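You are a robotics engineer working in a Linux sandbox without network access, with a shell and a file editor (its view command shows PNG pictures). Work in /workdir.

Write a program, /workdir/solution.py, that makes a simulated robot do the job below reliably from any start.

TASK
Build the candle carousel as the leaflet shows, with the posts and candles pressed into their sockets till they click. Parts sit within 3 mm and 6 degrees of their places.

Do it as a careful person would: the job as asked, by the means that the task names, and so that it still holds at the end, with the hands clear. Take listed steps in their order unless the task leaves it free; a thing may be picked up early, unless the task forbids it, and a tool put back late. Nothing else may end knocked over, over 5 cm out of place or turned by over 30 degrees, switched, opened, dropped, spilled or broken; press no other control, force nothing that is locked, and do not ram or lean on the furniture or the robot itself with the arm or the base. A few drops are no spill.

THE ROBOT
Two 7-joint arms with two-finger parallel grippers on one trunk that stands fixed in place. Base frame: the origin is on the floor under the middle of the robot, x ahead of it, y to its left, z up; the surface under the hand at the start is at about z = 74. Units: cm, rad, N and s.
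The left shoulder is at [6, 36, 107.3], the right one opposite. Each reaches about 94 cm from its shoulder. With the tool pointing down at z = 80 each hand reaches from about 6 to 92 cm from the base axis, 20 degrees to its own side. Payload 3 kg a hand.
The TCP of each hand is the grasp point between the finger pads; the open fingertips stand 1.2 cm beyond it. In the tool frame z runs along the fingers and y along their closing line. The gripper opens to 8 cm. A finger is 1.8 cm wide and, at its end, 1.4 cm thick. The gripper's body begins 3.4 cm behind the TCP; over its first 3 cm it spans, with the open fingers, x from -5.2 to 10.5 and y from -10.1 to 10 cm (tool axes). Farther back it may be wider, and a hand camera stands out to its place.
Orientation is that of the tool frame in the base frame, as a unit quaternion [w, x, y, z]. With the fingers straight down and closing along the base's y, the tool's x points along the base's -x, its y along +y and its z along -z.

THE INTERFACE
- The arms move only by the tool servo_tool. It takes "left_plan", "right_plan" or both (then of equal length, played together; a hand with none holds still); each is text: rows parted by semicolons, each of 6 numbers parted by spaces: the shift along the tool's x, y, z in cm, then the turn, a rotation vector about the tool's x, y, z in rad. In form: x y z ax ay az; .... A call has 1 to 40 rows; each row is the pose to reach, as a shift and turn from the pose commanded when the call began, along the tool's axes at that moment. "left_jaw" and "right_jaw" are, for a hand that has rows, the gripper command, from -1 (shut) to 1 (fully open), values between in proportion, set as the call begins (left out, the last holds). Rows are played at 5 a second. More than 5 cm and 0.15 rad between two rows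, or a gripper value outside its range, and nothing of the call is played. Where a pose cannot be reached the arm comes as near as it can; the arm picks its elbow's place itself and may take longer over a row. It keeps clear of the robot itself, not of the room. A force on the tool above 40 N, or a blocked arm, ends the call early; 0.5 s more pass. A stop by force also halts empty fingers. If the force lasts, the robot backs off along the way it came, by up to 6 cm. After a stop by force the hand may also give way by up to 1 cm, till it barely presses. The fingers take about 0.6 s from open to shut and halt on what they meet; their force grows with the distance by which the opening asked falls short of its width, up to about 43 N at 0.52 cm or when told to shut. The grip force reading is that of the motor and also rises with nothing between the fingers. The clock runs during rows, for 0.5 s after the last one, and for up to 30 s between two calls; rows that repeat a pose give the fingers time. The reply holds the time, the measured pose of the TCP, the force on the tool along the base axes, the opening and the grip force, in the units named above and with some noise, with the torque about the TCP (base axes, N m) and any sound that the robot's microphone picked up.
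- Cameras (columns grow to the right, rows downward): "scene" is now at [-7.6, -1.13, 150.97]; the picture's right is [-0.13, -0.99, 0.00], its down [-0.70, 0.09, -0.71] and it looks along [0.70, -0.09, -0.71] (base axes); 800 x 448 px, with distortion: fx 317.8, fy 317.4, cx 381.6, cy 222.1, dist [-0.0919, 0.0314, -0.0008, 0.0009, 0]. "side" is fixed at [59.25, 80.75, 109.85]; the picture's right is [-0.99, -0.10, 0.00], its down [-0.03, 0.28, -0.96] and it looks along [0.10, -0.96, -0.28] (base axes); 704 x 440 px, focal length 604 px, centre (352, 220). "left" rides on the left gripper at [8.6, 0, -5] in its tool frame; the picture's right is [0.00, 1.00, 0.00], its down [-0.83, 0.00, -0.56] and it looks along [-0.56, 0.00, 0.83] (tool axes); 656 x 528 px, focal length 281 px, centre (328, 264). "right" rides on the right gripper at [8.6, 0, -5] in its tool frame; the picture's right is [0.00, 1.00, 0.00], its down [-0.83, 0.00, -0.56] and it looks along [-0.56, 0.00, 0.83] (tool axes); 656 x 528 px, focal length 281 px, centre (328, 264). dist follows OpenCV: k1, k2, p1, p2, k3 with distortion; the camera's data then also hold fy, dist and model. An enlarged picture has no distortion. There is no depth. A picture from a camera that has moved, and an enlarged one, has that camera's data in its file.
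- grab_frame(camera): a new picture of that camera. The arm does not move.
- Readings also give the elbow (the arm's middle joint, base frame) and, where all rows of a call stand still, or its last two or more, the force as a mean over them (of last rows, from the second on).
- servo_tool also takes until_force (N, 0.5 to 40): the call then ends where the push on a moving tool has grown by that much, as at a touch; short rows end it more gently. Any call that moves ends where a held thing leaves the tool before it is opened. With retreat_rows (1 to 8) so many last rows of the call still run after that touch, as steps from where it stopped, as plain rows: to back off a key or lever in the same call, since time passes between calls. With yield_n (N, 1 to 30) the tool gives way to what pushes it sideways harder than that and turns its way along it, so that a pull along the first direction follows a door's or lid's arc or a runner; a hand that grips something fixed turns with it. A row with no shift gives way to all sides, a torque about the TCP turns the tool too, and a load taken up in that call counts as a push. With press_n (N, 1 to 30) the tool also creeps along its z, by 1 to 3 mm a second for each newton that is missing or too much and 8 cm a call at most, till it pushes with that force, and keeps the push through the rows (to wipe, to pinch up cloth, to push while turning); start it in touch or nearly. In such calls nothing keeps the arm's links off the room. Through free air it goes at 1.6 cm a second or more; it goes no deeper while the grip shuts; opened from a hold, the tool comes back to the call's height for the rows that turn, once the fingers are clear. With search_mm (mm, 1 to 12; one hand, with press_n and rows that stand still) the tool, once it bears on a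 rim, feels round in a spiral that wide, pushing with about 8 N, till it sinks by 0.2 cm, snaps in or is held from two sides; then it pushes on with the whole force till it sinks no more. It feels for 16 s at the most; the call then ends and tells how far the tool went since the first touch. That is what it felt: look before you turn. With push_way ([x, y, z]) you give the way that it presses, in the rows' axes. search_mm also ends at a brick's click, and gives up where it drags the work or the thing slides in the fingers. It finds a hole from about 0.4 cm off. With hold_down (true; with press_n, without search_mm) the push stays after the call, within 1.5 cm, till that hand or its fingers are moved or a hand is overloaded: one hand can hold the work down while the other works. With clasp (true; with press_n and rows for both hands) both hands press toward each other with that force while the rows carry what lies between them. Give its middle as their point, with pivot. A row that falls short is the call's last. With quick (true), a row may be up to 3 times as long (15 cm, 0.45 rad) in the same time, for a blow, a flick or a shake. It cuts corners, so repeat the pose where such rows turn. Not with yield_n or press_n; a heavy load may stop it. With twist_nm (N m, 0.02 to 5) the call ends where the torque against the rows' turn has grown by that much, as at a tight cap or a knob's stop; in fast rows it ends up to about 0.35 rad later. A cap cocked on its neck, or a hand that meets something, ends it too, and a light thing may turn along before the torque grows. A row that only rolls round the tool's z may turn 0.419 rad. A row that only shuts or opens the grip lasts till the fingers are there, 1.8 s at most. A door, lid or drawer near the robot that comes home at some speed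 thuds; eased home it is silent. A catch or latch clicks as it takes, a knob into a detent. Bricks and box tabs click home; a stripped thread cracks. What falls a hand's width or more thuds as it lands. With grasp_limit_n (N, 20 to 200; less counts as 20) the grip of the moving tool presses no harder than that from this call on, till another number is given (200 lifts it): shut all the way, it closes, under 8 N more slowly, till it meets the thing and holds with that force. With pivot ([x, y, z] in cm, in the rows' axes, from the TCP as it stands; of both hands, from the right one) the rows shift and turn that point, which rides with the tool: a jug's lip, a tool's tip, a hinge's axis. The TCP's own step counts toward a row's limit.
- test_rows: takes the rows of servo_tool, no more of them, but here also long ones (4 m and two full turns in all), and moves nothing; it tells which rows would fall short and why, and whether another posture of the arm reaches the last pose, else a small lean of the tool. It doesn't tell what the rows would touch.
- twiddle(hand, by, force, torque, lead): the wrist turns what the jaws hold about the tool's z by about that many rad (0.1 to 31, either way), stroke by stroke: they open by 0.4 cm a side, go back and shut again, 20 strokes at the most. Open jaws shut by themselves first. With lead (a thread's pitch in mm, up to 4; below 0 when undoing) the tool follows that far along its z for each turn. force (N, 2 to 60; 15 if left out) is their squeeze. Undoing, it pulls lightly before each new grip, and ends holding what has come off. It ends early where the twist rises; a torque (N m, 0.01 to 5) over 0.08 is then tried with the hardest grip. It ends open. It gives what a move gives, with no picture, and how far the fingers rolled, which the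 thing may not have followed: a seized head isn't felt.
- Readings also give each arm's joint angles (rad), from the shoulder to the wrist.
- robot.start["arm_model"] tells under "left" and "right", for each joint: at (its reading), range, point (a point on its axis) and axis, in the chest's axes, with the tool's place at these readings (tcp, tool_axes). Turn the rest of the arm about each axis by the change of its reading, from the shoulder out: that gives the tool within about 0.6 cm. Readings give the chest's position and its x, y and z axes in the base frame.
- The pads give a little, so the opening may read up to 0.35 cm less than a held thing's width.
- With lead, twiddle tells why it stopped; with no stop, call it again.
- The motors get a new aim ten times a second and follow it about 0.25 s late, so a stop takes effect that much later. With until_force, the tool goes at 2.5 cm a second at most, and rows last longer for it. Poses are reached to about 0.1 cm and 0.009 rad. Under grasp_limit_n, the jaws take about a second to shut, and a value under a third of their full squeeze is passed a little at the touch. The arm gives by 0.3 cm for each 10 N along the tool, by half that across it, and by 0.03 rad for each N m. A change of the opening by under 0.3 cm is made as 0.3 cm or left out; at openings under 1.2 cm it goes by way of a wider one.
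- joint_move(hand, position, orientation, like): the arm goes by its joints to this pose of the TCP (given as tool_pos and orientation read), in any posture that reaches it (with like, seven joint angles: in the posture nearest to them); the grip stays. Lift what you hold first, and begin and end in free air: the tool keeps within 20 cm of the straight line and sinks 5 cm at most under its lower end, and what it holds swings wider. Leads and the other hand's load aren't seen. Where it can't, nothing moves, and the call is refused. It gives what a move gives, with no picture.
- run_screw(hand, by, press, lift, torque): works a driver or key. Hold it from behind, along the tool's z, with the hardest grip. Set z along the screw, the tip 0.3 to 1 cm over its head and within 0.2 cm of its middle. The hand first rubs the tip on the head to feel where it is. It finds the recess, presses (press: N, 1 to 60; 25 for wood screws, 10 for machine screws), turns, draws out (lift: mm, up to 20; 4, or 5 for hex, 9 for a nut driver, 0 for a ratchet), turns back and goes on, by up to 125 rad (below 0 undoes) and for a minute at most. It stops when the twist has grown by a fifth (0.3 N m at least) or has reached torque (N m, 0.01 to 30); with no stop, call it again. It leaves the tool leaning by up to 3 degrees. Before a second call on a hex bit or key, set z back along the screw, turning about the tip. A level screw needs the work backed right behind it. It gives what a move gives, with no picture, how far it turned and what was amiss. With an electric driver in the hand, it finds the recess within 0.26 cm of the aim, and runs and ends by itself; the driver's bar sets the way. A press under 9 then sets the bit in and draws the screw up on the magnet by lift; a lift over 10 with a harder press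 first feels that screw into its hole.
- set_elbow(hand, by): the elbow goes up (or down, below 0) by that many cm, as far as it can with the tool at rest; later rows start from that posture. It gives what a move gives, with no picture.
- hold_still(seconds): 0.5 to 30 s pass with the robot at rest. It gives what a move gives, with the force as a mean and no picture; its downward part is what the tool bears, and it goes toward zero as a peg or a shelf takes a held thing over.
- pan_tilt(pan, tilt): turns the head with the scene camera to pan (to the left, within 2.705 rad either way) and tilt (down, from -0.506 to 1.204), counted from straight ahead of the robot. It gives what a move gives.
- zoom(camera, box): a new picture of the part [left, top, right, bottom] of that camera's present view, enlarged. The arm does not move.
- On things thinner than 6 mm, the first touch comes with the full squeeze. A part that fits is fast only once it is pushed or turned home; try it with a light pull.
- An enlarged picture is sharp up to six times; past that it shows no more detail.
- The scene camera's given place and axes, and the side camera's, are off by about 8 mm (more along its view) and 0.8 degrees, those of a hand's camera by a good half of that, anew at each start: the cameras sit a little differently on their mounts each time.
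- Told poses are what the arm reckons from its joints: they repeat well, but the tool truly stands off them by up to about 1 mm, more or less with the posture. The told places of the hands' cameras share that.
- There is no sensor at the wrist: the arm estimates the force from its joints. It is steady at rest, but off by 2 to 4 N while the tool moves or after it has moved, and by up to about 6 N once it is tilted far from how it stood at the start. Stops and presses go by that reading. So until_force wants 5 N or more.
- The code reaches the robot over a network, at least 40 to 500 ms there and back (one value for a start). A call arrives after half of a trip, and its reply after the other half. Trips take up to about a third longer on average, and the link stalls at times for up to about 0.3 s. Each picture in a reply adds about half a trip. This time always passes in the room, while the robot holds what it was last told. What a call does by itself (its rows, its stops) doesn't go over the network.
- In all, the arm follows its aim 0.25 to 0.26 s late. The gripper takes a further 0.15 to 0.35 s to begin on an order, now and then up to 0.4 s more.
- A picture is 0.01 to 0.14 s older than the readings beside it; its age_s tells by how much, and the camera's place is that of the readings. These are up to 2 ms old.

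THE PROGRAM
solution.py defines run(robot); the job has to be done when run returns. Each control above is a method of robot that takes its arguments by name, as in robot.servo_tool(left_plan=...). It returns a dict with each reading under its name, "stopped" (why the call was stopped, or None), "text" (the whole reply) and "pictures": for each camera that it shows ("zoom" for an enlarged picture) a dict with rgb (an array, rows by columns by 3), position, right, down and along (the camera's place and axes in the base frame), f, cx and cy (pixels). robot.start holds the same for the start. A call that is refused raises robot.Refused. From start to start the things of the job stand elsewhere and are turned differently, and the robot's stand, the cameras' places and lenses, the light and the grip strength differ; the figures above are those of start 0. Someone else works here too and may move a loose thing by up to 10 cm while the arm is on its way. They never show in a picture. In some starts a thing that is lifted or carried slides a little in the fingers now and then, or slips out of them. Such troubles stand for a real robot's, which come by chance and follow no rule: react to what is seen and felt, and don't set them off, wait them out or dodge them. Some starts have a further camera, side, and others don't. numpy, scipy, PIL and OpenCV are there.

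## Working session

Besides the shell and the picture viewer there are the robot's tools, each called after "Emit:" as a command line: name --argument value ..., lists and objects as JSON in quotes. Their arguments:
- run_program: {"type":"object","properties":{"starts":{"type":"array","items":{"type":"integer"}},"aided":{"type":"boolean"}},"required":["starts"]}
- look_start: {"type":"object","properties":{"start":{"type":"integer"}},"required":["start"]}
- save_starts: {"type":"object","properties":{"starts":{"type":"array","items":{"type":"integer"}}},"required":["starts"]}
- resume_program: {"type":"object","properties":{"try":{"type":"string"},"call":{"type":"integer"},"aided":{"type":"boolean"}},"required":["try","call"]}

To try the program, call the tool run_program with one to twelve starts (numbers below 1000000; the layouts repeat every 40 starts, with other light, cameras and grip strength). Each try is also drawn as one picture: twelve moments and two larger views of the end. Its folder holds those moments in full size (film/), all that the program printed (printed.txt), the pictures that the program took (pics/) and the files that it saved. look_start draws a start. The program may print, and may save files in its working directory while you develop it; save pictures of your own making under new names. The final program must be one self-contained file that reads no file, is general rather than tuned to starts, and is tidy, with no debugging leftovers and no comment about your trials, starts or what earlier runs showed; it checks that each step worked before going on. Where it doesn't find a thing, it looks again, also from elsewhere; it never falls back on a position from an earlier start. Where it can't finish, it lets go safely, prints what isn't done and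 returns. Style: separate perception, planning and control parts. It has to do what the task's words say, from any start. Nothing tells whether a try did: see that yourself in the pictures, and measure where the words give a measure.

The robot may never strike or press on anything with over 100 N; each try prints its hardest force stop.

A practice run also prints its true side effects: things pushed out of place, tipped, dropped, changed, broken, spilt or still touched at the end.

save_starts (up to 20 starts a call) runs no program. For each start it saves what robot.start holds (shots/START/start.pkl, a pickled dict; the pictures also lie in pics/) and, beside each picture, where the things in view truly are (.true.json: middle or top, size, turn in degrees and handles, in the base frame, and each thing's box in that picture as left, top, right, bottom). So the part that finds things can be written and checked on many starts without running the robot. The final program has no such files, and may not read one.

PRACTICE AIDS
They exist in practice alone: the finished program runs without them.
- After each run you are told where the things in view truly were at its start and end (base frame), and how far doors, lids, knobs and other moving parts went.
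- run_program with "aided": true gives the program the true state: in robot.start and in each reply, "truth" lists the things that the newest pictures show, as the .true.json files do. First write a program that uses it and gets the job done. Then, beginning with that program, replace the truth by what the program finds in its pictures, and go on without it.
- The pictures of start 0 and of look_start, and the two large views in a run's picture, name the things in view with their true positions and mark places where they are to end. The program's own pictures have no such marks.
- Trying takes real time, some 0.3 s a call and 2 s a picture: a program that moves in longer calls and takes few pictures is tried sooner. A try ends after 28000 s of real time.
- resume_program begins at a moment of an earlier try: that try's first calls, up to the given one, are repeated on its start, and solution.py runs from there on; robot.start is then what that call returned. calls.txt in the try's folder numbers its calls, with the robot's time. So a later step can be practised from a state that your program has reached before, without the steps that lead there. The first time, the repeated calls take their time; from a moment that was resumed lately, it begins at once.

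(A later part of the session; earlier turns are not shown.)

```bash
cd /workdir; cat dev/src/e_world.py dev/src/f_kin.py dev/src/g_plan.py
```

```text
class Part(Thing):
    """One part of the kit. Its host is the rack or the part that it sits in, if any."""

    def __init__(self, kind, at, host=None):
        super().__init__(kind.shape, at)
        self.kind, self.host = kind, host
        self.seat = None

    @property
    def hold_point(self):
        return self.point(*self.kind.grip)


class Seat:
    """A place in the carousel. Its guides are the things that a part is lined up with."""

    def __init__(self, kind, host, local):
        self.kind, self.host, self.local = kind, host, local
        self.guides = [host]

    @property
    def at(self):
        return self.host.at @ self.local

    def nearest(self, at):
        """Of the poses that fill the seat equally well, the one nearest to this pose."""
        yaw = yaw_of(inv(self.at) @ at)
        spare = wrap(yaw, self.kind.period) if self.kind.period else 0.0
        return self.at @ flat(0, 0, 0, yaw - spare)

    def error(self, at):
        """How far a part at this pose is off to the side, too high, leaning and turned."""
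        offset = inv(self.nearest(at)) @ at
        return math.hypot(*offset[:2, 3]), offset[2, 3], lean_of(offset), yaw_of(offset)


class TenonSeat(Seat):
    """The crossbar's place, on the shoulders of the two posts."""

    def __init__(self, posts):
        super().__init__(CROSSBAR, posts[0], None)
        self.guides = posts

    @property
    def at(self):
        a, b = (post.point(0, 0, SHOULDER + 1.2) for post in self.guides)
        return flat(*((a + b) / 2 - 1.2 * EZ), math.atan2(*(b - a)[1::-1]))


class SpindleSeat(Seat):
    """The spindle's place, in the turntable's hub and through the crossbar's middle hole."""

    def __init__(self, turntable, crossbar):
        super().__init__(SPINDLE, turntable, flat(0, 0, SPINDLE_FOOT))
        self.guides = [crossbar]

    @property
    def at(self):
        foot, crossbar = (self.host.at @ self.local)[:3, 3], self.guides[0]
        upright = flat(*foot, yaw_of(crossbar.at))
        return turned(upright, swing(EZ, crossbar.point(0, 0, 1.2) - foot), foot)


class World:
    """Where the racks and the parts are, as far as the pictures have shown."""

    def __init__(self):
        self.racks, self.parts = [], []

    def of_kind(self, kind):
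        return [part for part in self.parts if part.kind is kind]

    def things(self, *left_out):
        return [thing for thing in self.racks + self.parts if thing not in left_out]

    def family(self, thing):
        """The thing and all that it carries."""
        return [thing, *(member for part in self.parts if part.host is thing
                         for member in self.family(part))]

    def move(self, thing, at):
        change = at @ inv(thing.at)
        for member in self.family(thing):
            member.at = change @ member.at

    def freedom(self, thing, sigmas, frame=None):
        frame = thing.at if frame is None else frame
        return Freedom(sigmas, *((member, frame) for member in self.family(thing)))

    def on_table(self, thing, shift=0.4, turn=0.05):
        return self.freedom(thing, (shift, shift, 0.04, 0, 0, turn), pose(thing.middle))

    def fit(self, views, things, freedoms, reach=0.4):
        """Fits the things to the views; returns for each how much of its outline was found.

        The first view is the one whose arm will act, so the others yield to it."""
        slack = [Freedom([0.12 if i else 0.04] * 3 + [0.002 if i else 0.001] * 3, (view, view.at))
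                 for i, view in enumerate(views)]
        searches = fit_edges(views, things, freedoms + slack, self.things(), reach)
        return [support([s for s in searches if s.thing is thing]) for thing in things]


def support(searches):
    counts = [search.outline.sum() for search in searches]
    return float(np.dot([search.support() for search in searches], counts)) / max(sum(counts), 1)


def read_table(views_by_hand):
    """Finds the kit in pictures taken from several sides; the first of each hand's pictures is an
    overview. Returns the world, each hand's camera correction, and the names of missing things."""
    world, missing, upright = World(), [], flat(0, 0, TABLE)
    views = [view for some_views in views_by_hand for view in some_views]
    leads = [some_views[0] for some_views in views_by_hand]
    for kind, count in ((BASE, 1), (TURNTABLE, 1), (CROSSBAR, 1), (TREE, 2)):
        places = [at for view in leads
                  for at in scan(view, kind.shape, upright, kind.period, WORK_AREA, count + 1)]
        matches = apart([confirm(views, kind.alone, at, 0.6) for at in places], count, 3)
        world.parts += [Part(kind, at) for _, at in matches]
        missing += [kind.name] * (count - len(matches))
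    mounts = [Freedom([0.4] * 3 + [0.01] * 3, *((view, view.at) for view in some_views))
              for some_views in views_by_hand]
    freedoms = mounts + [Freedom([0.04] * 3 + [0.001] * 3, (view, view.at)) for view in views]
    freedoms += [world.on_table(part, 1.0, 0.1) for part in world.parts]
    fit_edges(views, world.parts, freedoms, reach=1.5)
    for rack in RACKS:
        places = [at @ flat(0, 0, 0, turn) for view in leads
                  for at in scan(view, rack.shape, upright, math.pi, WORK_AREA, 3)
                  for turn in (0, math.pi)]
        matches = apart([confirm(views, rack.filled, at, 0.4) for at in places], 1, 3)
        if not matches:
            missing.append(rack.name)
            continue
        block = Thing(rack.shape, matches[0][1])
        world.racks.append(block)
        world.parts += [Part(kind, block.at @ slot, block) for kind, slot in rack.slots]
        freedoms.append(world.on_table(block))
    loose = [part for part in world.parts if not part.host]
    searches = fit_edges(views, loose + world.racks, freedoms, world.parts, reach=0.6)
    for thing in loose + world.racks:
        if support([search for search in searches if search.thing is thing]) < 0.5:
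            missing.append(thing.kind.name if thing in loose else "rack")
    return world, [mount.total for mount in mounts], missing


def hub_turn(view, spindle, blockers):
    """The turn of the spindle that puts its square holes on the dark spots of its hub."""
    turns = np.arange(-30, 30, 2) * DEG
    spots = np.array([[apply(spindle.at @ flat(0, 0, 0, turn), place[:3, 3])
                       for place in VANE_PLACES] for turn in turns])
    hidden = np.zeros(spots.shape[:2], bool)
    for blocker in (spindle, *blockers, *view.blockers):
        hidden |= blocker.hides(spots.reshape(-1, 3) + 0.1 * EZ, view.eye).reshape(hidden.shape)
    light = view.sample(view.project(spots)[0]).mean(2)
    dark = np.where(hidden, 0, np.maximum(np.median(light) - light, 0)).sum(1)
    return turns[(np.roll(dark, 2) + np.roll(dark, 1) + dark + np.roll(dark, -1)
                  + np.roll(dark, -2)).argmax()]


# ======================================================================================
# Planning
# ======================================================================================

class Chain:
    """The joints of one arm."""
    ELBOW, ROLL = 3, 6
    STRETCHED = 0.47    # the elbow's reading when the arm is straight

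    def __init__(self, model, chest):
        self.zero = np.array(model["at"])
        self.low, self.high = np.array(model["range"]).T
        self.points = apply(chest, model["point"])
        self.axes = unit(model["axis"]) @ chest[:3, :3].T
        self.tool = chest @ pose(model["tcp"], np.array(model["tool_axes"]).T)

    def forward(self, joints):
        """The tool's pose, and a point and the direction of each joint's axis."""
        turn, shift = np.eye(3), np.zeros(3)
        points, axes = np.empty((7, 3)), np.empty((7, 3))
        for i, change in enumerate(joints - self.zero):
            points[i], axes[i] = turn @ self.points[i] + shift, turn @ self.axes[i]
            turn = turn @ rot(self.axes[i] * change)
            shift = points[i] - turn @ self.points[i]
        return pose(shift, turn) @ self.tool, points, axes

    def follow(self, goal, seed):
        """Joint angles near the seed that reach the goal, whatever the limits; None if too far."""
        joints = np.array(seed, float)
        for _ in range(20):
            tool, points, axes = self.forward(joints)
            error = np.r_[(goal[:3, 3] - tool[:3, 3]) / 30,
                          cv2.Rodrigues(goal[:3, :3] @ tool[:3, :3].T)[0].ravel()]
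            if np.linalg.norm(error) < 1e-3:
                return joints
            jacobian = np.vstack([np.cross(axes, tool[:3, 3] - points).T / 30, axes.T])
            step = jacobian.T @ np.linalg.solve(jacobian @ jacobian.T + 1e-4 * np.eye(6), error)
            joints += step * min(1, 0.5 / np.abs(step).max())
            joints[self.ELBOW] = max(joints[self.ELBOW], self.STRETCHED + 0.02)
        return None

    def reach(self, goal, seed):
        """Like follow, but the wrist may roll either way round to get there."""
        seed = np.array(seed, float)
        seed[self.ROLL] += yaw_of(goal @ inv(self.forward(seed)[0]))
        joints = self.follow(goal, seed)
        if joints is not None:
            middle = (self.low[self.ROLL] + self.high[self.ROLL]) / 2
            joints[self.ROLL] = middle + wrap(joints[self.ROLL] - middle)
        return joints

    def slack(self, joints):
        """How far the joints are from their limits and the arm from being straight."""
        if joints is None:
            return -1.0
        return min((joints - self.low).min(), (self.high - joints).min(),
                   joints[self.ELBOW] - self.STRETCHED)

    def forearm(self, joints):
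        """Points along the middle of the forearm and the wrist."""
        tool, points, _ = self.forward(joints)
        elbow, wrist, back = points[3], points[5], apply(tool, -20.7 * EZ)
        return np.vstack([np.linspace(elbow, wrist, 8), (wrist + back) / 2, back])


class Leg:
    """A straight way of the tool, along which it turns about the vertical and tips evenly."""

    def __init__(self, start, goal, long_way=False):
        self.start, self.goal = start, goal
        self.twist = yaw_of(goal @ inv(start))
        self.tip = rotvec(rot(-self.twist * EZ) @ goal[:3, :3] @ start[:3, :3].T)
        if long_way:
            self.twist -= math.copysign(2 * math.pi, self.twist)
        self.shift = goal[:3, 3] - start[:3, 3]
        self.length = np.linalg.norm(self.shift)
        self.turn = math.hypot(self.twist, np.linalg.norm(self.tip))

    def at(self, share):
        return pose(self.start[:3, 3] + share * self.shift,
                    rot(share * self.twist * EZ) @ rot(share * self.tip) @ self.start[:3, :3])

    def steps(self, length, turn):
        """How many steps of at most this length and turn it takes."""
        return max(1, math.ceil(self.length / length), math.ceil(self.turn / turn))

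    def poses(self, length, turn):
        count = self.steps(length, turn)
        return [self.at((i + 1) / count) for i in range(count)]


class Space:
    """The room that one arm has among the things and, if it is given, the other arm."""
    ARM_RADIUS, ARM_MARGIN = 6.0, 3.0
    HAND_BALLS = np.array([(0, -7.5, -6.5), (0, 0, -6.5), (0, 7.5, -6.5), (6.5, 0, -6.5),
                           (0, 0, -2), (0, 0, -14)])

    def __init__(self, chain, things, other_arm=None):
        self.chain, self.other_arm = chain, other_arm
        self.points = np.concatenate([thing.cloud for thing in things])
        self.tree = cKDTree(self.points)

    @staticmethod
    def balls(chain, tool, joints):
        """Middles of balls of the arm's radius that fill the hand and the forearm."""
        return np.vstack([apply(tool, Space.HAND_BALLS), chain.forearm(joints)])

    def room(self, tool, joints, gap, load=None):
        """The least distance to anything but the table, up to a few cm; load is a cloud of points
        in the tool frame."""
        shape = hand_shape(round(gap, 1))
        near = apply(inv(tool), self.points)
        near = near[((near > shape.bounds[0] - 4) & (near < shape.bounds[1] + 4)).all(1)]
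        rooms = [solid.distance(near).min(initial=4) for solid in shape.solids]
        rooms.append(self.nearest(self.chain.forearm(joints), 10) - self.ARM_RADIUS)
        if load is not None:
            rooms.append(self.nearest(apply(tool, load), 4))
        if self.other_arm is not None:
            apart_by = cdist(self.balls(self.chain, tool, joints), self.other_arm).min()
            rooms.append(apart_by - 2 * self.ARM_RADIUS - self.ARM_MARGIN)
        return min(rooms)

    def nearest(self, points, most):
        return min(self.tree.query(points, distance_upper_bound=most)[0].min(), most)


def over_table(tool, gap, load=None):
    """How high the lowest point of the hand and its load is above the table."""
    points = hand_shape(round(gap, 1)).cloud
    return apply(tool, points if load is None else np.vstack([points, load]))[:, 2].min() - TABLE


def plan_route(space, start, joints, goal, gap, load=None, margin=1.5):
    """Legs that take the tool to the goal, as low as is safe; None if there is no such way."""
    chain = space.chain
    end_joints = chain.reach(goal, joints)
    if end_joints is None:
        return None

    def room(tool, angles):
        return min(space.room(tool, angles, gap, load), over_table(tool, gap, load))

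    ends = [(start, room(start, joints)), (goal, room(goal, end_joints))]

    def needed(tool):
        """Near its ends a route may be as tight as they are."""
        return min(margin, *(end_room - 0.2 + 0.3 * math.dist(tool[:2, 3], end[:2, 3])
                             + 1.5 * np.linalg.norm(tool[:3, :3] - end[:3, :3])
                             for end, end_room in ends))

    def passable(legs, need):
        angles, least_slack = joints, min(0.06, chain.slack(joints) - 0.02)
        for tool in (tool for leg in legs for tool in leg.poses(2.5, 0.2)):
            angles = chain.follow(tool, angles)
            if chain.slack(angles) < least_slack or room(tool, angles) < need(tool):
                return False
        return True

    def at_height(tool, height):
        return shifted(tool, (height - tool[2, 3]) * EZ)

    roll = end_joints[chain.ROLL] - joints[chain.ROLL]
    likely = abs(Leg(start, goal).twist - roll) > math.pi
    for long_way in (likely, not likely):
        direct = [Leg(start, goal, long_way)]
        if passable(direct, lambda tool: 2 * margin):
            return direct
        for height in np.arange(max(start[2, 3], goal[2, 3]), CEILING, 1.5):
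            up, over = at_height(start, height), at_height(goal, height)
            legs = [Leg(start, up), Leg(up, over, long_way), Leg(over, goal)]
            legs = [leg for leg in legs if leg.length > 0.01 or leg.turn > 0.001]
            if passable(legs, needed):
                return legs
    return None


CEILING = TABLE + 46
SPINS = np.arange(24) * 15 * DEG


def stance_cost(space, seed, tool, gap, lift):
    """How awkward it is to come straight down by lift to this pose; infinite if it can't be."""
    chain = space.chain
    if over_table(tool, gap) < 0.12:
        return math.inf
    joints = chain.reach(tool, seed)
    slack, room = chain.slack(joints), 4.0
    for height in np.linspace(0, lift, 4):
        if slack < 0.12 or room < 0.35:
            return math.inf
        raised = shifted(tool, height * EZ)
        joints = chain.follow(raised, joints)
        slack = min(slack, chain.slack(joints))
        if joints is not None:
            room = min(room, space.room(raised, joints, gap))
    if slack < 0.12 or room < 0.35:
        return math.inf
    return (4 * max(0, 0.5 - slack) + 1.5 * max(0, 1.6 - room)
            + 0.1 * abs(joints[chain.ROLL] + 0.3))


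class Transfer:
    """How a part gets to a seat: hold is the tool's pose in the part, roll a small lean of the
    tool for the sake of reach, and goal the pose that the part is given."""

    def __init__(self, cost, hand, part, hold, roll, seat, goal):
        self.cost, self.hand, self.part, self.hold, self.roll = cost, hand, part, hold, roll
        self.seat, self.goal = seat, goal

    @property
    def pick(self):
        return self.part.at @ self.hold @ pose(rotation=rot(self.roll * EX))


def opening(kind):
    return kind.width + 1.5


def plan_transfer(hand, world, part, seats):
    """The least awkward way for a hand to take the part to one of the seats, or None."""
    kind, gap, seed = part.kind, opening(part.kind), hand.joints
    space = Space(hand.chain, world.things(*world.family(part)))
    itself = Space(hand.chain, [part])
    turns = np.arange(kind.folds) * kind.period if kind.folds else SPINS
    costs, best = {}, None

    def cost_of(tool, lift):
        key = (tool.round(2) + 0.0).tobytes()
        if key not in costs:
            costs[key] = stance_cost(space, seed, tool, gap, lift)
        return costs[key]

    for rank, pitch in enumerate(kind.pitches):
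        if best and best.cost < 0.4 * rank:
            break
        for spin in (0, math.pi) if kind.flats else SPINS:
            hold = pose(kind.grip, tool_axes(spin, pitch))
            if itself.room(part.at @ hold, seed, gap) < 0.05:
                continue
            picks = [Transfer(0.4 * rank + 0.3 * (kind is VANE and spin > 0), hand, part, hold,
                              roll * DEG, None, None)
                     for roll in ((0, -4, 4) if kind.flats and part.host else (0,))]
            for pick in picks:
                pick.cost += cost_of(pick.pick, 6) + 4 * abs(pick.roll)
            pick = min(picks, key=lambda transfer: transfer.cost)
            if pick.cost >= (best.cost if best else math.inf):
                continue
            for seat, turn in itertools.product(seats, turns):
                goal = seat.at @ flat(0, 0, 0, turn)
                cost = pick.cost + cost_of(goal @ hold, kind.entry + 4)
                if cost < (best.cost if best else math.inf):
                    best = Transfer(cost, hand, part, hold, pick.roll, seat, goal)
    return best


def viewpoints(hand, space, target, keys, blockers, other_eye=None):
    """Poses of the tool from which the hand's camera sees the key points round a target, the best
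    first. With another camera's place given, they look at the target from another side."""
    eye_now = (hand.tool @ hand.mount)[:3, 3]
    rated = []
    for heading, dip, distance in itertools.product(SPINS, np.array([22, 35, 48]) * DEG,
                                                    (25, 31, 37)):
        sight = rot(heading * EZ) @ rot(dip * EY) @ EX
        eye = target - distance * sight
        if hand.sign * (eye - target)[1] < 4:
            continue
        axes = tool_axes(heading, max(0, 45 * DEG - dip))
        cost = distance / 12 + math.dist(eye, eye_now) / 40
        if other_eye is not None:
            cost += 6 * abs(sight @ unit(target - other_eye)) ** 2
        rated.append((cost, eye, pose(eye - axes @ hand.mount[:3, 3], axes)))
    found = []
    for cost, eye, tool in sorted(rated, key=lambda entry: entry[0]):
        if len(found) >= 3 and cost > found[2][0]:
            break
        joints = hand.chain.reach(tool, hand.joints)
        if (hand.chain.slack(joints) < 0.25 or over_table(tool, OPEN) < 3
                or space.room(tool, joints, OPEN) < 3):
            continue
        hidden = np.any([blocker.hides(keys, eye) for blocker in blockers], axis=0)
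        found = sorted([*found, (cost + 8 * hidden.mean(), tool)], key=lambda entry: entry[0])
    return [tool for _, tool in found[:6]]


def key_points(kind, at):
    """Points on the foot of a part at this pose, and under them where it will enter."""
    cloud = kind.shape.cloud
    foot = cloud[(cloud[:, 2] < kind.shape.bounds[0, 2] + 1.0)
                 & (np.hypot(cloud[:, 0], cloud[:, 1]) < (1 if kind is VANE else 10))]
    if kind is CROSSBAR:
        foot = foot[np.abs(foot[:, 0]) > 6]
    points = apply(at, foot[some(np.arange(len(foot)), 24)])
    return np.vstack([points, points - (HOVER - 0.2) * EZ])


def sweep(base, site):
    """The base at some points of its way to a site."""
    return [Thing(base.shape, at) for at in Leg(base.at, site).poses(3, 9)]


def plan_site(world, base):
    """A pose for the base near the robot's middle, and the loose parts that are in its way."""
    yaw = yaw_of(base.at) + wrap(SITE_YAW - yaw_of(base.at), math.pi)
    others = world.things(*world.family(base))
    options = []
    for x, y, _ in grid((65, 68), (-11, 3), 1.0):
        site = flat(x, y, base.at[2, 3], yaw)
        way = cKDTree(np.linspace(base.at[:2, 3], (x, y), 8))
        hit = [thing for thing in others if way.query(thing.cloud[::5, :2])[0].min() < 13.0]
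        if all(isinstance(thing, Part) and not thing.host for thing in hit):
            options.append((x + abs(y + 2) / 2 + 6 * len(hit), site, hit))
    if not options:
        raise Trouble("there is no room for the base")
    return min(options, key=lambda option: option[0])[1:]


def plan_slide(hands, world, base, site):
    """The least awkward way to slide the base to the site by one of its wooden sockets."""
    plans = []
    for hand in hands:
        space = Space(hand.chain, world.things(base))
        for end, spin in itertools.product((0, math.pi), SPINS[::2]):
            hold = flat(0, 0, 0, end) @ pose(BASE.grip, tool_axes(spin))
            start = hand.chain.reach(base.at @ hold, hand.joints)
            if start is None or hand.chain.slack(hand.chain.follow(site @ hold, start)) < 0.3:
                continue
            cost = sum(stance_cost(space, hand.joints, at @ hold, opening(BASE), 6)
                       for at in (base.at, site))
            plans.append(Transfer(cost + 0.3 * (1 + math.cos(spin)), hand, base, hold, 0, None, site))
    plans = [plan for plan in plans if plan.cost < math.inf]
    if not plans:
        raise Trouble("neither hand reaches the base")
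    return min(plans, key=lambda plan: plan.cost)


def free_spots(world, part, keep_clear, views):
    """Some seats on the bare table, well clear of all things, for a part that is in the way."""
    clouds = [thing.cloud[::4, :2] for thing in (*world.things(part), *keep_clear)]
    tree = cKDTree(np.concatenate(clouds))
    table = Thing(None, flat(0, 0, TABLE))
    ring = 3.5 * np.c_[np.cos(SIXTHS), np.sin(SIXTHS), 0 * SIXTHS]
    spots = []
    for (x, y, _), yaw in itertools.product(grid((58, 76), WORK_AREA[1], 2.0), (0, math.pi / 2)):
        outline = apply(flat(x, y, TABLE, yaw), part.shape.cloud[::15] * (1, 1, 0))
        if tree.query(outline[:, :2])[0].min() < 4:
            continue
        around = (outline[:, None] + ring).reshape(-1, 3)
        bare = np.max([view.like(view.project(around)[0], GREY, 2) for view in views], axis=0)
        if bare.min() > 0.5:
            spots.append((-math.dist((x, y), part.middle[:2]), flat(x, y, 0, yaw)))
    return [Seat(part.kind, table, at) for _, at in apart(spots, 6, 4)]
```

```bash
cd /workdir; cat dev/src/h_control.py dev/src/j_job.py dev/src/z_debug.py
```

```text
# ======================================================================================
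# Control
# ======================================================================================

class Trouble(Exception):
    """A step did not go as planned; the job looks again and has another go."""


class Lost(Trouble):
    """A part is not where it was thought to be."""

    def __init__(self, part, how):
        super().__init__(f"the {part.kind.name} {how}")
        self.part = part


class Link:
    """The robot and its newest readings."""

    def __init__(self, robot):
        self.robot, self.readings = robot, robot.start

    def call(self, name, **arguments):
        try:
            reply = getattr(self.robot, name)(**arguments)
        except self.robot.Refused as refusal:
            raise Trouble(f"{name} was refused: {refusal}") from refusal
        if "left_tool_pos" in reply:
            self.readings = reply
        return reply


class Hand:
    """One arm with its gripper and its camera."""
    ROW_LENGTH, ROW_TURN = 4.5, 0.14

    def __init__(self, link, side):
        self.link, self.side = link, side
        self.sign = 1 if side == "left" else -1
        start = link.readings
        chest = pose(start["chest position"], np.array(start["chest axes"]).T)
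        self.chain = Chain(start["arm_model"][side], chest)
        self.lens = View(start["pictures"][side])
        self.told_mount = inv(self.tool) @ self.lens.at
        self.fix = np.eye(4)    # the camera's true pose in the frame of its told one
        self.white = 128.0
        self.other = None
        self.load, self.grip = None, None    # the part in the fingers, and its pose in the tool

    def reading(self, name):
        return self.link.readings[f"{self.side}_{name}"]

    @property
    def tool(self):
        w, x, y, z = self.reading("orientation")
        return pose(self.reading("tool_pos"), Rotation.from_quat([x, y, z, w]).as_matrix())

    @property
    def joints(self):
        return np.array(self.reading("joint angles"))

    @property
    def gap(self):
        return self.reading("finger_gap")

    @property
    def mount(self):
        return self.told_mount @ self.fix

    @property
    def body(self):
        return Thing(hand_shape(round(self.gap, 1)), self.tool)

    def picture(self, centre=None, radius=None):
        """A new picture, enlarged to show about this radius round the centre."""
        if centre is None:
            picture = self.link.call("grab_frame", camera=self.side)["pictures"][self.side]
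        else:
            self.lens.at = self.tool @ self.mount
            box = self.lens.window(centre, radius)
            picture = self.link.call("zoom", camera=self.side, box=box)["pictures"]["zoom"]
        fingers = Thing(hand_shape(round(self.gap, 1), camera=False), self.tool)
        return View(picture, self.fix, self.white, [fingers, self.other.body])

    def play(self, poses, gap=None, **options):
        """Runs the tool through the poses, in as many calls as that takes."""
        if gap is not None:
            options[f"{self.side}_jaw"] = float(np.clip(2 * gap / OPEN - 1, -1, 1))
        while True:
            back = inv(self.tool)
            rows = [np.r_[(back @ goal)[:3, 3], rotvec(back @ goal)] for goal in poses[:40]]
            rows = list(itertools.takewhile(lambda row: np.linalg.norm(row[3:]) < 2.8, rows))
            options[f"{self.side}_plan"] = "; ".join(
                " ".join(f"{value:.4f}" for value in row) for row in rows)
            reply = self.link.call("servo_tool", **options)
            poses = poses[len(rows):]
            self.mind_load()
            if reply["stopped"] or not poses:
                return reply

    def mind_load(self):
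        """Carries the part in the fingers along, and notices when it is gone."""
        if not self.load:
            return
        part = self.load
        part.at = self.tool @ self.grip
        if self.gap < part.kind.width - 0.6:
            self.load = None
            raise Lost(part, "slipped out of the fingers")

    def glide(self, leg, gap=None):
        """Follows a leg through free air, starting and ending gently."""
        count = leg.steps(self.ROW_LENGTH / 1.5, self.ROW_TURN / 1.5)
        shares = np.arange(1, count + 1) / count
        reply = self.play([leg.at(share * share * (3 - 2 * share)) for share in shares], gap)
        rest = Leg(self.tool, leg.goal)
        if reply["stopped"] or rest.length > 0.7 or rest.turn > 0.05:
            raise Trouble(f"the {self.side} arm fell short ({reply['stopped']})")

    def settle(self, goal):
        """Goes the last short way to a pose, as exactly as the arm can."""
        for _ in range(3):
            rest = Leg(self.tool, goal)
            if rest.length < 0.025 and rest.turn < 0.003:
                return
            self.glide(rest)

    def feel(self, shift, force, row=0.5):
        """Shifts the tool till it gets there or meets this force; tells how much way is left."""
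        goal = shifted(self.tool, shift)
        self.play(Leg(self.tool, goal).poses(row, 1), until_force=force)
        return (goal[:3, 3] - self.tool[:3, 3]) @ unit(shift)

    def set_gap(self, gap):
        self.play([self.tool] * 4, gap)

    def grasp(self, part, grip):
        """Shuts the fingers on a part that has this pose in the tool frame."""
        self.set_gap(0)
        if abs(self.gap - part.kind.width) > 0.4:
            self.set_gap(opening(part.kind))
            raise Lost(part, "was not between the fingers")
        self.load, self.grip = part, grip

    def release(self):
        kind, self.load = self.load.kind, None
        self.set_gap(opening(kind))


# ======================================================================================
# The job
# ======================================================================================

# Where the left hand looks from at first: position, heading and tilt. The right hand mirrors it.
SURVEY = [((64, 20, 108), 0, 0), ((67, 4, 100), -10, 22), ((62, 12, 102), -20, -22),
          ((67, 16, 102), 70, 0), ((68, 10, 102), -90, 0), ((59, 8, 102), -160, 0)]
REST = ((55, 42, 106), 0, 0)
SITE_YAW = -35 * DEG    # the line of the posts, along the left arm's reach
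HOVER = 0.7             # how far above its entry a part is lined up
SEEN = 0.55             # the share of its outline by which a thing counts as seen


def station(hand, position, heading, tilt):
    x, y, z = position
    return pose((x, hand.sign * y, z), tool_axes(hand.sign * heading * DEG, tilt * DEG))


class Job:
    def __init__(self, robot):
        link = Link(robot)
        self.hands = left, right = Hand(link, "left"), Hand(link, "right")
        left.other, right.other = right, left
        self.world = World()
        self.overviews = []

    # ---- getting about

    def space(self, hand, *more):
        other = hand.other
        carried = self.world.family(hand.load) if hand.load else []
        return Space(hand.chain, [*self.world.things(*carried), *more],
                     Space.balls(other.chain, other.tool, other.joints))

    def route(self, hand, goal, gap):
        load = apply(hand.grip, hand.load.shape.cloud) if hand.load else None
        return plan_route(self.space(hand), hand.tool, hand.joints, goal, max(gap or 0, hand.gap),
                          load)

    def travel(self, hand, goal, gap=None):
        """Takes the tool to a pose through free air, and sets the fingers on the way."""
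        legs = self.route(hand, goal, gap)
        if legs is None and not hand.other.load:
            self.rest(hand.other)
            legs = self.route(hand, goal, gap)
        if legs is None:
            self.rest(hand)
            legs = self.route(hand, goal, gap)
        if legs is None:
            raise Trouble(f"there is no free way for the {hand.side} arm")
        self.follow(hand, legs, gap)

    def follow(self, hand, legs, gap):
        for number, leg in enumerate(legs):
            hand.glide(leg, gap if number == min(1, len(legs) - 1) else None)
        if gap is not None and abs(hand.gap - gap) > 0.4:
            hand.set_gap(gap)

    def rest(self, hand):
        """Takes a hand aside, where it is in nothing's way."""
        goal = station(hand, *REST)
        if hand.load:
            goal[:3, :3] = rot(-yaw_of(hand.tool @ inv(goal)) * EZ) @ hand.tool[:3, :3]
        if Leg(hand.tool, goal).length > 1:
            self.follow(hand, self.route(hand, goal, None) or [], None)

    def watch(self, hand, target, keys, worker_at=None):
        """Brings a hand's camera to where it sees the key points round a target. The other hand
        may be about to work there, with its tool at worker_at."""
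        worker = hand.other
        blockers, space, eye = self.world.things(worker.load), self.space(hand), None
        if worker_at is not None:
            joints = worker.chain.reach(worker_at, worker.joints)
            space.other_arm = np.vstack([space.other_arm,
                                         Space.balls(worker.chain, worker_at, joints)])
            blockers.append(Thing(hand_shape(2.0), worker_at))
            eye = (worker_at @ worker.mount)[:3, 3]
        for tool in viewpoints(hand, space, target, keys, blockers, eye):
            if math.dist(tool[:3, 3], hand.tool[:3, 3]) < 4 and hand.gap > OPEN - 0.5:
                return
            legs = self.route(hand, tool, OPEN)
            if legs:
                return self.follow(hand, legs, OPEN)
        raise Trouble(f"the {hand.side} hand finds no place to look from")

    # ---- looking

    def survey(self):
        """Finds the kit, and from the same pictures how each camera sits on its hand."""
        def go(hand, goal):
            hand.glide(Leg(hand.tool, goal, abs(hand.chain.reach(goal, hand.joints)[6]
                                                - hand.joints[6]) > math.pi), OPEN)

        for hand in self.hands:
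            go(hand, station(hand, *REST))
        views_by_hand = []
        for hand in self.hands:
            views = []
            for place in SURVEY:
                go(hand, station(hand, *place))
                if not views:
                    hand.white = table_colour(hand.picture())
                views.append(hand.picture())
            views_by_hand.append(views)
            go(hand, station(hand, *REST))
        self.world, fixes, missing = read_table(views_by_hand)
        if missing:
            raise Trouble("not found: " + ", ".join(missing))
        for hand, fix in zip(self.hands, fixes):
            hand.fix = hand.fix @ fix
        self.overviews = [views[0] for views in views_by_hand]

    def refresh(self, hand, part):
        """Measures a part anew with the hand that is about to take it."""
        world, kind = self.world, part.kind
        before = part.hold_point
        whole = part.shape.radius if kind in (BASE, CROSSBAR, TURNTABLE) else 0
        view = hand.picture(part.middle if whole else before, max(0.8 * whole, 4.5))
        if part.host:
            if kind is SPINDLE:
                part.at = part.at @ flat(0, 0, 0, hub_turn(view, part, []))
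            freedom = world.freedom(part, (0.2, 0.2, 0.06, 0.02, 0.02, 0.05), pose(before))
        else:
            world.move(part, confirm([view], kind.alone, part.at, 0.35)[1])
            freedom = world.on_table(part)
        if world.fit([view], [part], [freedom])[0] < SEEN:
            raise Lost(part, "is not where it was")
        return math.dist(before, part.hold_point)

    # ---- handling

    def pick(self, transfer):
        """Grasps a part and lifts it clear of where it stood."""
        hand, part = transfer.hand, transfer.part
        self.take_hold(transfer)
        depth, way = 0, EZ
        if part.host:
            depth = part.host.cloud[:, 2].max() - part.point(0, 0, part.shape.bounds[0, 2])[2]
            way = part.at[:3, 2]
        part.host = part.seat = None
        if hand.feel((depth + 1.3) * way, 15) > 0.5:
            raise Trouble(f"the {part.kind.name} does not come free")

    def take_hold(self, transfer):
        hand, part = transfer.hand, transfer.part
        self.travel(hand, shifted(transfer.pick, 6 * EZ), opening(part.kind))
        if self.refresh(hand, part) > 1.0:
            raise Trouble(f"the {part.kind.name} has moved")
        hand.glide(Leg(hand.tool, shifted(transfer.pick, 5 * EZ)))
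        if hand.feel(transfer.pick[:3, 3] - hand.tool[:3, 3], 8) > 0.3:
            hand.feel(5 * EZ, 15)
            raise Lost(part, "could not be reached")
        hand.settle(transfer.pick)
        hand.grasp(part, inv(transfer.hold))

    def withdraw(self, hand):
        hand.release()
        hand.glide(Leg(hand.tool, shifted(hand.tool, 6 * EZ)))

    def choose(self, part, seats):
        plans = [plan_transfer(hand, self.world, part, seats) for hand in self.hands]
        plans = [plan for plan in plans if plan]
        if not plans:
            raise Trouble(f"neither hand can take the {part.kind.name} to its place")
        return min(plans, key=lambda plan: plan.cost - 0.03 * plan.hand.sign * part.middle[1])

    # ---- making room

    def bring_base(self):
        """Slides the base to where both arms reach all of its sockets."""
        base = self.world.of_kind(BASE)[0]
        site, in_the_way = plan_site(self.world, base)
        for part in in_the_way:
            self.put_aside(part, sweep(base, site))
        transfer = plan_slide(self.hands, self.world, base, site)
        hand = transfer.hand
        self.take_hold(transfer)
        leg = Leg(hand.tool, transfer.goal @ transfer.hold)
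        hand.play(leg.poses(0.8, 0.05))
        self.withdraw(hand)
        self.refresh(hand, base)

    def put_aside(self, part, keep_clear):
        spots = free_spots(self.world, part, keep_clear, self.overviews)
        transfer = self.choose(part, spots)
        hand = transfer.hand
        self.pick(transfer)
        self.travel(hand, shifted(transfer.goal @ transfer.hold, 2 * EZ))
        hand.feel(-2.0 * EZ, 7, row=0.25)
        self.withdraw(hand)

    # ---- building

    def mount(self, seats):
        """Puts one more part of its kind into one of these seats."""
        kind = seats[0].kind
        part = min((p for p in self.world.of_kind(kind) if not p.seat), key=lambda p: p.middle[0])
        transfer = self.choose(part, seats)
        hand, seat = transfer.hand, transfer.seat
        hover = shifted(transfer.goal, (kind.entry + HOVER) * EZ)
        keys = key_points(kind, hover)
        try:
            self.watch(hand.other, keys.mean(0), keys, hover @ transfer.hold)
        except Trouble:
            self.rest(hand)
            self.watch(hand.other, keys.mean(0), keys, hover @ transfer.hold)
        self.check_guides(hand.other, seat)
        self.pick(transfer)
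        goal = seat.nearest(transfer.goal)
        self.travel(hand, shifted(goal, (kind.entry + HOVER + 2) * EZ) @ inv(hand.grip))
        hand.feel(-2 * EZ, 8)
        self.line_up(hand, seat)
        self.insert(hand, seat)
        part.host, part.seat = seat.host, seat
        self.withdraw(hand)
        self.check_seated(hand, part)

    def check_guides(self, hand, seat):
        """Measures the carousel as far as it is built."""
        world = self.world
        base = world.of_kind(BASE)[0]
        view = hand.picture(base.point(0, 0, 1 + 0.5 * (seat.at[2, 3] - TABLE)), 13)
        if world.fit([view], [base], [world.on_table(base)])[0] < SEEN:
            raise Lost(base, "is not where it was")

    def guide_freedoms(self, seat):
        world = self.world
        base = world.of_kind(BASE)[0]
        return [world.on_table(base, 0.15, 0.005)] + [
            world.freedom(guide, (0.05, 0.05, 0.06, 0.008, 0.008, 0.05))
            for guide in seat.guides if guide is not base]

    def line_up(self, hand, seat):
        """Brings the part in the fingers right over its seat, by the pictures of both hands."""
        part, kind = hand.load, hand.load.kind
        for _ in range(4):
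            target = key_points(kind, part.at).mean(0)
            views = [eye.picture(target, kind.window) for eye in (hand, hand.other)]
            in_fingers = Freedom((0.3, 0.06, 0.3, 0.012, 0.05, 0.02), (part, hand.tool))
            found = self.world.fit(views, [part, *seat.guides],
                                   [in_fingers, *self.guide_freedoms(seat)])
            if min(found) < SEEN:
                raise Trouble(f"the {kind.name} or its place is not seen")
            hand.grip = inv(hand.tool) @ part.at
            goal = seat.nearest(part.at) @ flat(0, 0, kind.entry + HOVER)
            change = Leg(part.at, goal)
            hand.settle(goal @ inv(hand.grip))
            if np.hypot(*change.shift[:2]) < 0.15 and change.length < 0.4 and change.turn < 0.03:
                return
        raise Trouble(f"the {kind.name} does not come over its place")

    def insert(self, hand, seat):
        """Lowers the part into its seat and, where it has to click, presses it home."""
        kind, down = hand.load.kind, -seat.at[:3, 2]
        if kind is SPINDLE:
            hand.feel(2 * down, 7, row=0.2)
            hand.feel((kind.entry + HOVER - 5) * down, 8)
        height = seat.error(hand.load.at)[1]
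        hand.feel((height + 0.6) * down, 7, row=0.15)
        if kind.clicks:
            hand.feel(1.5 * down, 30, row=0.15)

    def check_seated(self, hand, part):
        seat, kind = part.seat, part.kind
        radius = min(part.shape.radius + 1, 10)
        views = [eye.picture(part.middle, radius) for eye in (hand, hand.other)]
        play = self.world.freedom(part, (0.15, 0.15, 0.3, 0.03, 0.03, 0.08))
        found = self.world.fit(views, [part, *seat.guides], [play, *self.guide_freedoms(seat)])
        print(kind.name, "seated", np.round(found, 2), np.round(seat.error(part.at), 3))

    def fill(self, seats):
        while True:
            taken = [part.seat for part in self.world.parts]
            free = [seat for seat in seats if seat not in taken]
            if not free:
                return
            self.mount(free)

    def build(self):
        self.survey()
        self.bring_base()
        of_kind = self.world.of_kind
        base, turntable, crossbar, spindle = (of_kind(kind)[0] for kind in
                                              (BASE, TURNTABLE, CROSSBAR, SPINDLE))
        self.fill([Seat(TURNTABLE, base, flat(0, 0, PIN_COLLAR))])
        self.fill([Seat(TREE, turntable, flat(*at, 0.7)) for at in TREE_PLACES])
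        self.fill([Seat(POST, base, flat(*at, SOCKET_FLOOR)) for at in POST_PLACES])
        self.fill([Seat(CANDLE, base, flat(*at, SOCKET_FLOOR)) for at in CANDLE_PLACES])
        self.fill([TenonSeat(of_kind(POST))])
        self.fill([SpindleSeat(turntable, crossbar)])
        self.fill([Seat(VANE, spindle, place) for place in VANE_PLACES])
        for hand in self.hands:
            self.rest(hand)


def run(robot):
    Job(robot).build()


# ---- development hooks
import pickle as _pk, time as _tm, traceback as _tb
np.set_printoptions(suppress=True, precision=2, linewidth=200)
_LOG = open('log.txt', 'w'); _N = [0]; _T0 = _tm.time()
def _log(*a):
    print(*a, file=_LOG, flush=True)
_print = print
def print(*a, **k):
    _print(*a, **k)
    if 'file' not in k: _print('##', *a, file=_LOG, flush=True)
_vi = View.__init__
def _vinit(s, picture, *a, **k):
    _vi(s, picture, *a, **k); s.picture = picture
View.__init__ = _vinit
_call = Link.call
_TRUTH = {}
def _lcall(s, name, **a):
    import sys
    r = _call(s, name, **a); _N[0] += 1
    f = sys._getframe(1); st = []
    while f is not None and len(st) < 9:
        if f.f_code.co_name not in ('play', '_lcall', 'run', 'build', 'fill', '<listcomp>', '<module>') and f.f_globals is globals(): st.append(f.f_code.co_name)
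        f = f.f_back
    side = 'left' if 'left_plan' in a else 'right' if 'right_plan' in a else a.get('camera', a.get('hand'))
    line = f"{_N[0]} t={r.get('t')} {name[:5]} {side} {'<'.join(st[:4])}"
    if name not in ('zoom', 'grab_frame') and side in ('left', 'right'):
        line += f" n={a.get(side + '_plan', '').count(';') + 1} {({k: v for k, v in a.items() if 'plan' not in k}) or ''} p={r[side + '_tool_pos']} F={r[side + '_ft_force']} gap={r[side + '_finger_gap']} q={np.round(r[side + '_joint angles'], 2)}"
    ex = [l for l in r['text'].split('\n') if l.strip() and not l.startswith(('t:', 'left_', 'right_', 'chest', 'head', 'truth'))]
    if name not in ('zoom', 'grab_frame') and (ex or r['stopped']): line += f"\n      TEXT {ex} STOP {r['stopped']}"
    if r.get('truth'): _TRUTH['t'] = r['truth']
    _log(line)
    return r
Link.call = _lcall
def _name(t):
    return t.kind.name if hasattr(t, 'kind') else 'rack'
def _draw(v, things, blockers, label):
    im = np.clip(v.rgb, 0, 255).astype(np.uint8)[..., ::-1].copy()
    for t in things:
        e, o = visible_edges(v, t, [*things, *blockers], most=700)
        for (x, y), k in zip(v.project(e.point)[0], o): cv2.circle(im, (int(x * 16), int(y * 16)), 12, (255, 255, 0) if k else (255, 0, 0), -1, cv2.LINE_AA, 4)
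    cv2.putText(im, label, (4, 14), 0, .5, (0, 255, 255), 1)
    return im
_fit = World.fit
def _wfit(s, views, things, freedoms, *a, **k):
    import sys
    who = sys._getframe(1).f_code.co_name; al = s.things()
    _pk.dump(dict(who=who, views=[dict(picture=v.picture, at=v.at, white=np.median((v.picture['rgb'][::9, ::9] + 1e-6) / (v.rgb[::9, ::9] + 1e-6) * 128, axis=(0, 1)), hands=[b.at for b in v.blockers], gaps=[float(b.shape.solids[-2].bounds[0, 1] * 2) for b in v.blockers]) for v in views],
                  world=[(_name(t), t.at, al.index(t.host) if getattr(t, 'host', None) in al else None) for t in al], things=[al.index(t) for t in things if t in al], truth=_TRUTH.get('t')), open(f'fit_{_N[0]:03d}.pkl', 'wb'))
    r = _fit(s, views, things, freedoms, *a, **k)
    _log('   FIT', who, [(_name(t), round(x, 2), np.round(t.middle, 2).tolist(), round(yaw_of(t.at) / DEG, 1), round(lean_of(t.at) / DEG, 1)) for t, x in zip(things, r)], 'moves', [np.r_[f.value[:3], f.value[3:] / DEG] for f in freedoms])
    for t in things:
        c = [x for x in _TRUTH.get('t', []) if _name(t) in x['name'] and 'centre' in x]
        if c:
            x = min(c, key=lambda x: math.dist(x['centre'], t.middle)); _log('      TRUE', _name(t), x['centre'], x['yaw'], x['tilt'], x['foot_top_z'])
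    cv2.imwrite(f'fit_{_N[0]:03d}.jpg', np.hstack([_draw(v, things, al, f'{_N[0]} {who} {np.round(r, 2)}') for v in views]), [1, 88])
    return r
World.fit = _wfit
_run = run
def run(robot):
    try:
        _run(robot)
    except Exception:
        print(_tb.format_exc()[-900:])
    print('calls', _N[0], 'real', round(_tm.time() - _T0), 'cpu', round(_tm.process_time()))
```

```bash
cd /workdir; cat dev/fake.py dev/off.py dev/m.py; ls runs shots/0 view | head -80
```

```text
"""Dry run of the planning with a kinematic stand-in for the robot; perception is skipped."""
exec(open('/workdir/dev/off.py').read())
class Fake:
    class Refused(Exception): pass
    def __init__(s,n):
        s.start=pickle.load(open(f'/workdir/shots/{n}/start.pkl','rb')); s.r=dict(s.start); s.n=0; s.rows=0
        chest=pose(s.start["chest position"],np.array(s.start["chest axes"]).T)
        s.ch={h:Chain(s.start['arm_model'][h],chest) for h in('left','right')}; s.q={h:np.array(s.start[h+'_joint angles']) for h in s.ch}
        s.T={h:s.ch[h].forward(s.q[h])[0] for h in s.ch}; s.upd(); s.start=dict(s.r); s.minslack=9; s.maxsw=0
    def upd(s):
        for h in s.ch:
            x,y,z,w=Rotation.from_matrix(s.T[h][:3,:3]).as_quat(); s.r[h+'_tool_pos']=s.T[h][:3,3].copy(); s.r[h+'_orientation']=[w,x,y,z]; s.r[h+'_joint angles']=s.q[h].copy()
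    def servo_tool(s,**a):
        s.n+=1
        for h in s.ch:
            if h+'_plan' in a:
                T0=s.T[h]; prev=T0
                for row in a[h+'_plan'].split(';'):
                    v=np.array(row.split(),float); T=T0@pose(v[:3],rot(v[3:])); s.rows+=1
                    assert math.dist(T[:3,3],prev[:3,3])<5 and np.linalg.norm(rotvec(T@inv(prev)))<.15; prev=T
                    q=s.ch[h].follow(T,s.q[h]); sl=s.ch[h].slack(q); s.minslack=min(s.minslack,sl)
                    if sl<0: print('   !! limit',h,T[:3,3],q); break
                    s.q[h]=q; s.T[h]=T; s.maxsw=max(s.maxsw,abs(q[2]))
                if h+'_jaw' in a: s.r[h+'_finger_gap']=max((a[h+'_jaw']+1)*4,s.width)
        s.upd(); return dict(s.r,stopped=None,text='click')
    def set_elbow(s,hand,by):
        q=s.q[hand].copy()
        for i in range(30):
            q[2]*=.85; q=s.ch[hand].follow(s.T[hand],q)
        s.q[hand]=q; s.upd(); return dict(s.r,stopped=None,text='')
    width=0
def truthworld(n):
    T=[]
    for f in glob.glob(f'/workdir/shots/{n}/pics/*.true.json'):
        for t in json.load(open(f))['things']:
            if not any(x['name']==t['name'] and x['centre']==t['centre'] for x in T): T.append(t)
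    w=World()
    for k in(BASE,TURNTABLE,CROSSBAR,TREE):
        w.parts+=[Part(k,flat(*t['centre'][:2],TABLE,t['yaw']*DEG)) for t in T if k.name in t['name']]
    for r,at in zip(RACKS,(flat(78.5,32,74),flat(89,18.5,74,math.pi/2),flat(75,-33.5,74))):
        b=Thing(r.shape,at); w.racks.append(b); w.parts+=[Part(k,at@s,b) for k,s in r.slots]
    return w
class Bare:
    def project(s,p): return p,None
    def like(s,p,c,b): return (p[:,0]>53.8)*1.
class Dry(Job):
    def survey(s):
        s.world=truthworld(s.n); s.overviews=[Bare()]
        for h in s.hands: h.glide(Leg(h.tool,station(h,*REST)),OPEN)
    def refresh(s,hand,part): s.hands[0].link.robot.width=part.kind.width; return 0
    def check_guides(s,*a): pass
    def line_up(s,*a): pass
    def insert(s,hand,seat): hand.feel(-seat.error(hand.load.at)[1]*EZ,7)
    def check_seated(s,*a): pass
    def choose(s,part,seats):
        t0=time.time(); t=Job.choose(s,part,seats); hd=lambda T:round(yaw_of(T@inv(pose(rotation=tool_axes(0))))/DEG)
        if VERB: print(' ',part.kind.name,t.hand.side,'cost %.2f'%t.cost,'pick',t.pick[:3,3],hd(t.pick),'tilt',round(180-lean_of(t.pick)/DEG),'roll',round(t.roll/DEG),'place',(t.goal@t.hold)[:3,3],hd(t.goal@t.hold),'%.1fs'%(time.time()-t0))
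        s.worst=max(s.worst,(t.cost,part.kind.name)); return t
    def watch(s,hand,*a):
        t0=time.time(); Job.watch(s,hand,*a)
        if VERB: print('      watch',hand.tool[:3,3],round(yaw_of(hand.tool@inv(pose(rotation=tool_axes(0))))/DEG),round(180-lean_of(hand.tool)/DEG),[h.joints[2].round(1) for h in s.hands],'%.1fs'%(time.time()-t0))
if __name__=='__main__':
    import traceback
    VERB=len(sys.argv)==2
    for n in map(int,sys.argv[1:]):
        r=Fake(n); j=Dry(r); j.n=n; j.worst=(0,''); t0=time.time()
        try: j.build()
        except Trouble: print(traceback.format_exc()[-700:])
        print(n,'calls',r.n,'rows',r.rows,'minslack %.2f'%r.minslack,'swivel %.2f'%r.maxsw,'worst',j.worst,'site',j.world.parts[0].at[:2,3],'%.0fs'%(time.time()-t0))
import sys,pickle,glob,time,json
for _f in ('a_geom','b_solids','c_parts','d_vision','e_world','f_kin','g_plan','h_control','j_job'): exec(compile(open(f'/workdir/dev/src/{_f}.py').read(),_f+'.py','exec'))
np.set_printoptions(suppress=True,precision=2,linewidth=200)
KINDS={k.name:k for k in(BASE,TURNTABLE,TREE,POST,CANDLE,CROSSBAR,SPINDLE,VANE)}
def draw(v,things,blockers=(),sc=1,label=''):
    im=cv2.resize(np.clip(v.rgb,0,255).astype(np.uint8)[...,::-1].copy(),None,fx=sc,fy=sc,interpolation=cv2.INTER_CUBIC if sc>=1 else cv2.INTER_AREA)
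    for t in things:
        e,o=visible_edges(v,t,[*things,*blockers],most=3000)
        for (x,y),k in zip(v.project(e.point)[0],o): cv2.circle(im,(int(((x+.5)*sc-.5)*16),int(((y+.5)*sc-.5)*16)),12,(255,255,0) if k else (255,0,0),-1,cv2.LINE_AA,4)
    cv2.putText(im,label,(4,14),0,.5,(0,255,255),1)
    return im
def sheet(ims,out='/workdir/view/a.png',nc=3):
    h=max(i.shape[0] for i in ims); w=max(i.shape[1] for i in ims); nc=min(nc,len(ims))
    M=np.zeros((h*((len(ims)+nc-1)//nc),w*nc,3),np.uint8)
    for k,i in enumerate(ims): M[k//nc*h:k//nc*h+i.shape[0],k%nc*w:k%nc*w+i.shape[1]]=i
    cv2.imwrite(out,M)
def loadfit(run,n):
    d=pickle.load(open(f'/workdir/runs/{run}/fit_{n:03d}.pkl','rb')); w=World(); al=[]
    for i,(name,at,host) in enumerate(d['world']):
        t=Thing(RACKS[i].shape,at) if name=='rack' else Part(KINDS[name],at); al.append(t); (w.racks if name=='rack' else w.parts).append(t)
    for t,(name,at,host) in zip(al,d['world']):
        if host is not None: t.host=al[host]
    V=[]
    for x in d['views']:
        v=View(x['picture'],white=x['white'],blockers=[Thing(hand_shape(round(g,1),camera=bool(i)),at) for i,(at,g) in enumerate(zip(x['hands'],x['gaps']))]); v.at=x['at']; V.append(v)
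    return w,V,[al[i] for i in d['things']],d
import sys
from PIL import Image, ImageDraw
out=sys.argv[1]; nc=int(sys.argv[2]); fs=sys.argv[3:]
import os
sc=float(os.environ.get('SC',1))
ims=[Image.open(f).convert('RGB') for f in fs]
ims=[i.resize((int(i.width*sc),int(i.height*sc)),Image.LANCZOS) for i in ims]
w=max(i.width for i in ims); h=max(i.height for i in ims)
M=Image.new('RGB',(w*nc,h*((len(ims)+nc-1)//nc)))
for k,(i,f) in enumerate(zip(ims,fs)):
    ImageDraw.Draw(i).text((4,4),f.split('/')[-1],fill=(255,255,0))
    M.paste(i,((k%nc)*w,(k//nc)*h))
M.save(out)
runs:
001_start0
003_start0
004_start0
005_start0
006_start0
006_start1
006_start2
006_start3
006_start4
006_start5

shots/0:
pics
start.pkl

view:
a.png
a1.png
a2.png
a3.png
b.png
c.png
mont.png
```

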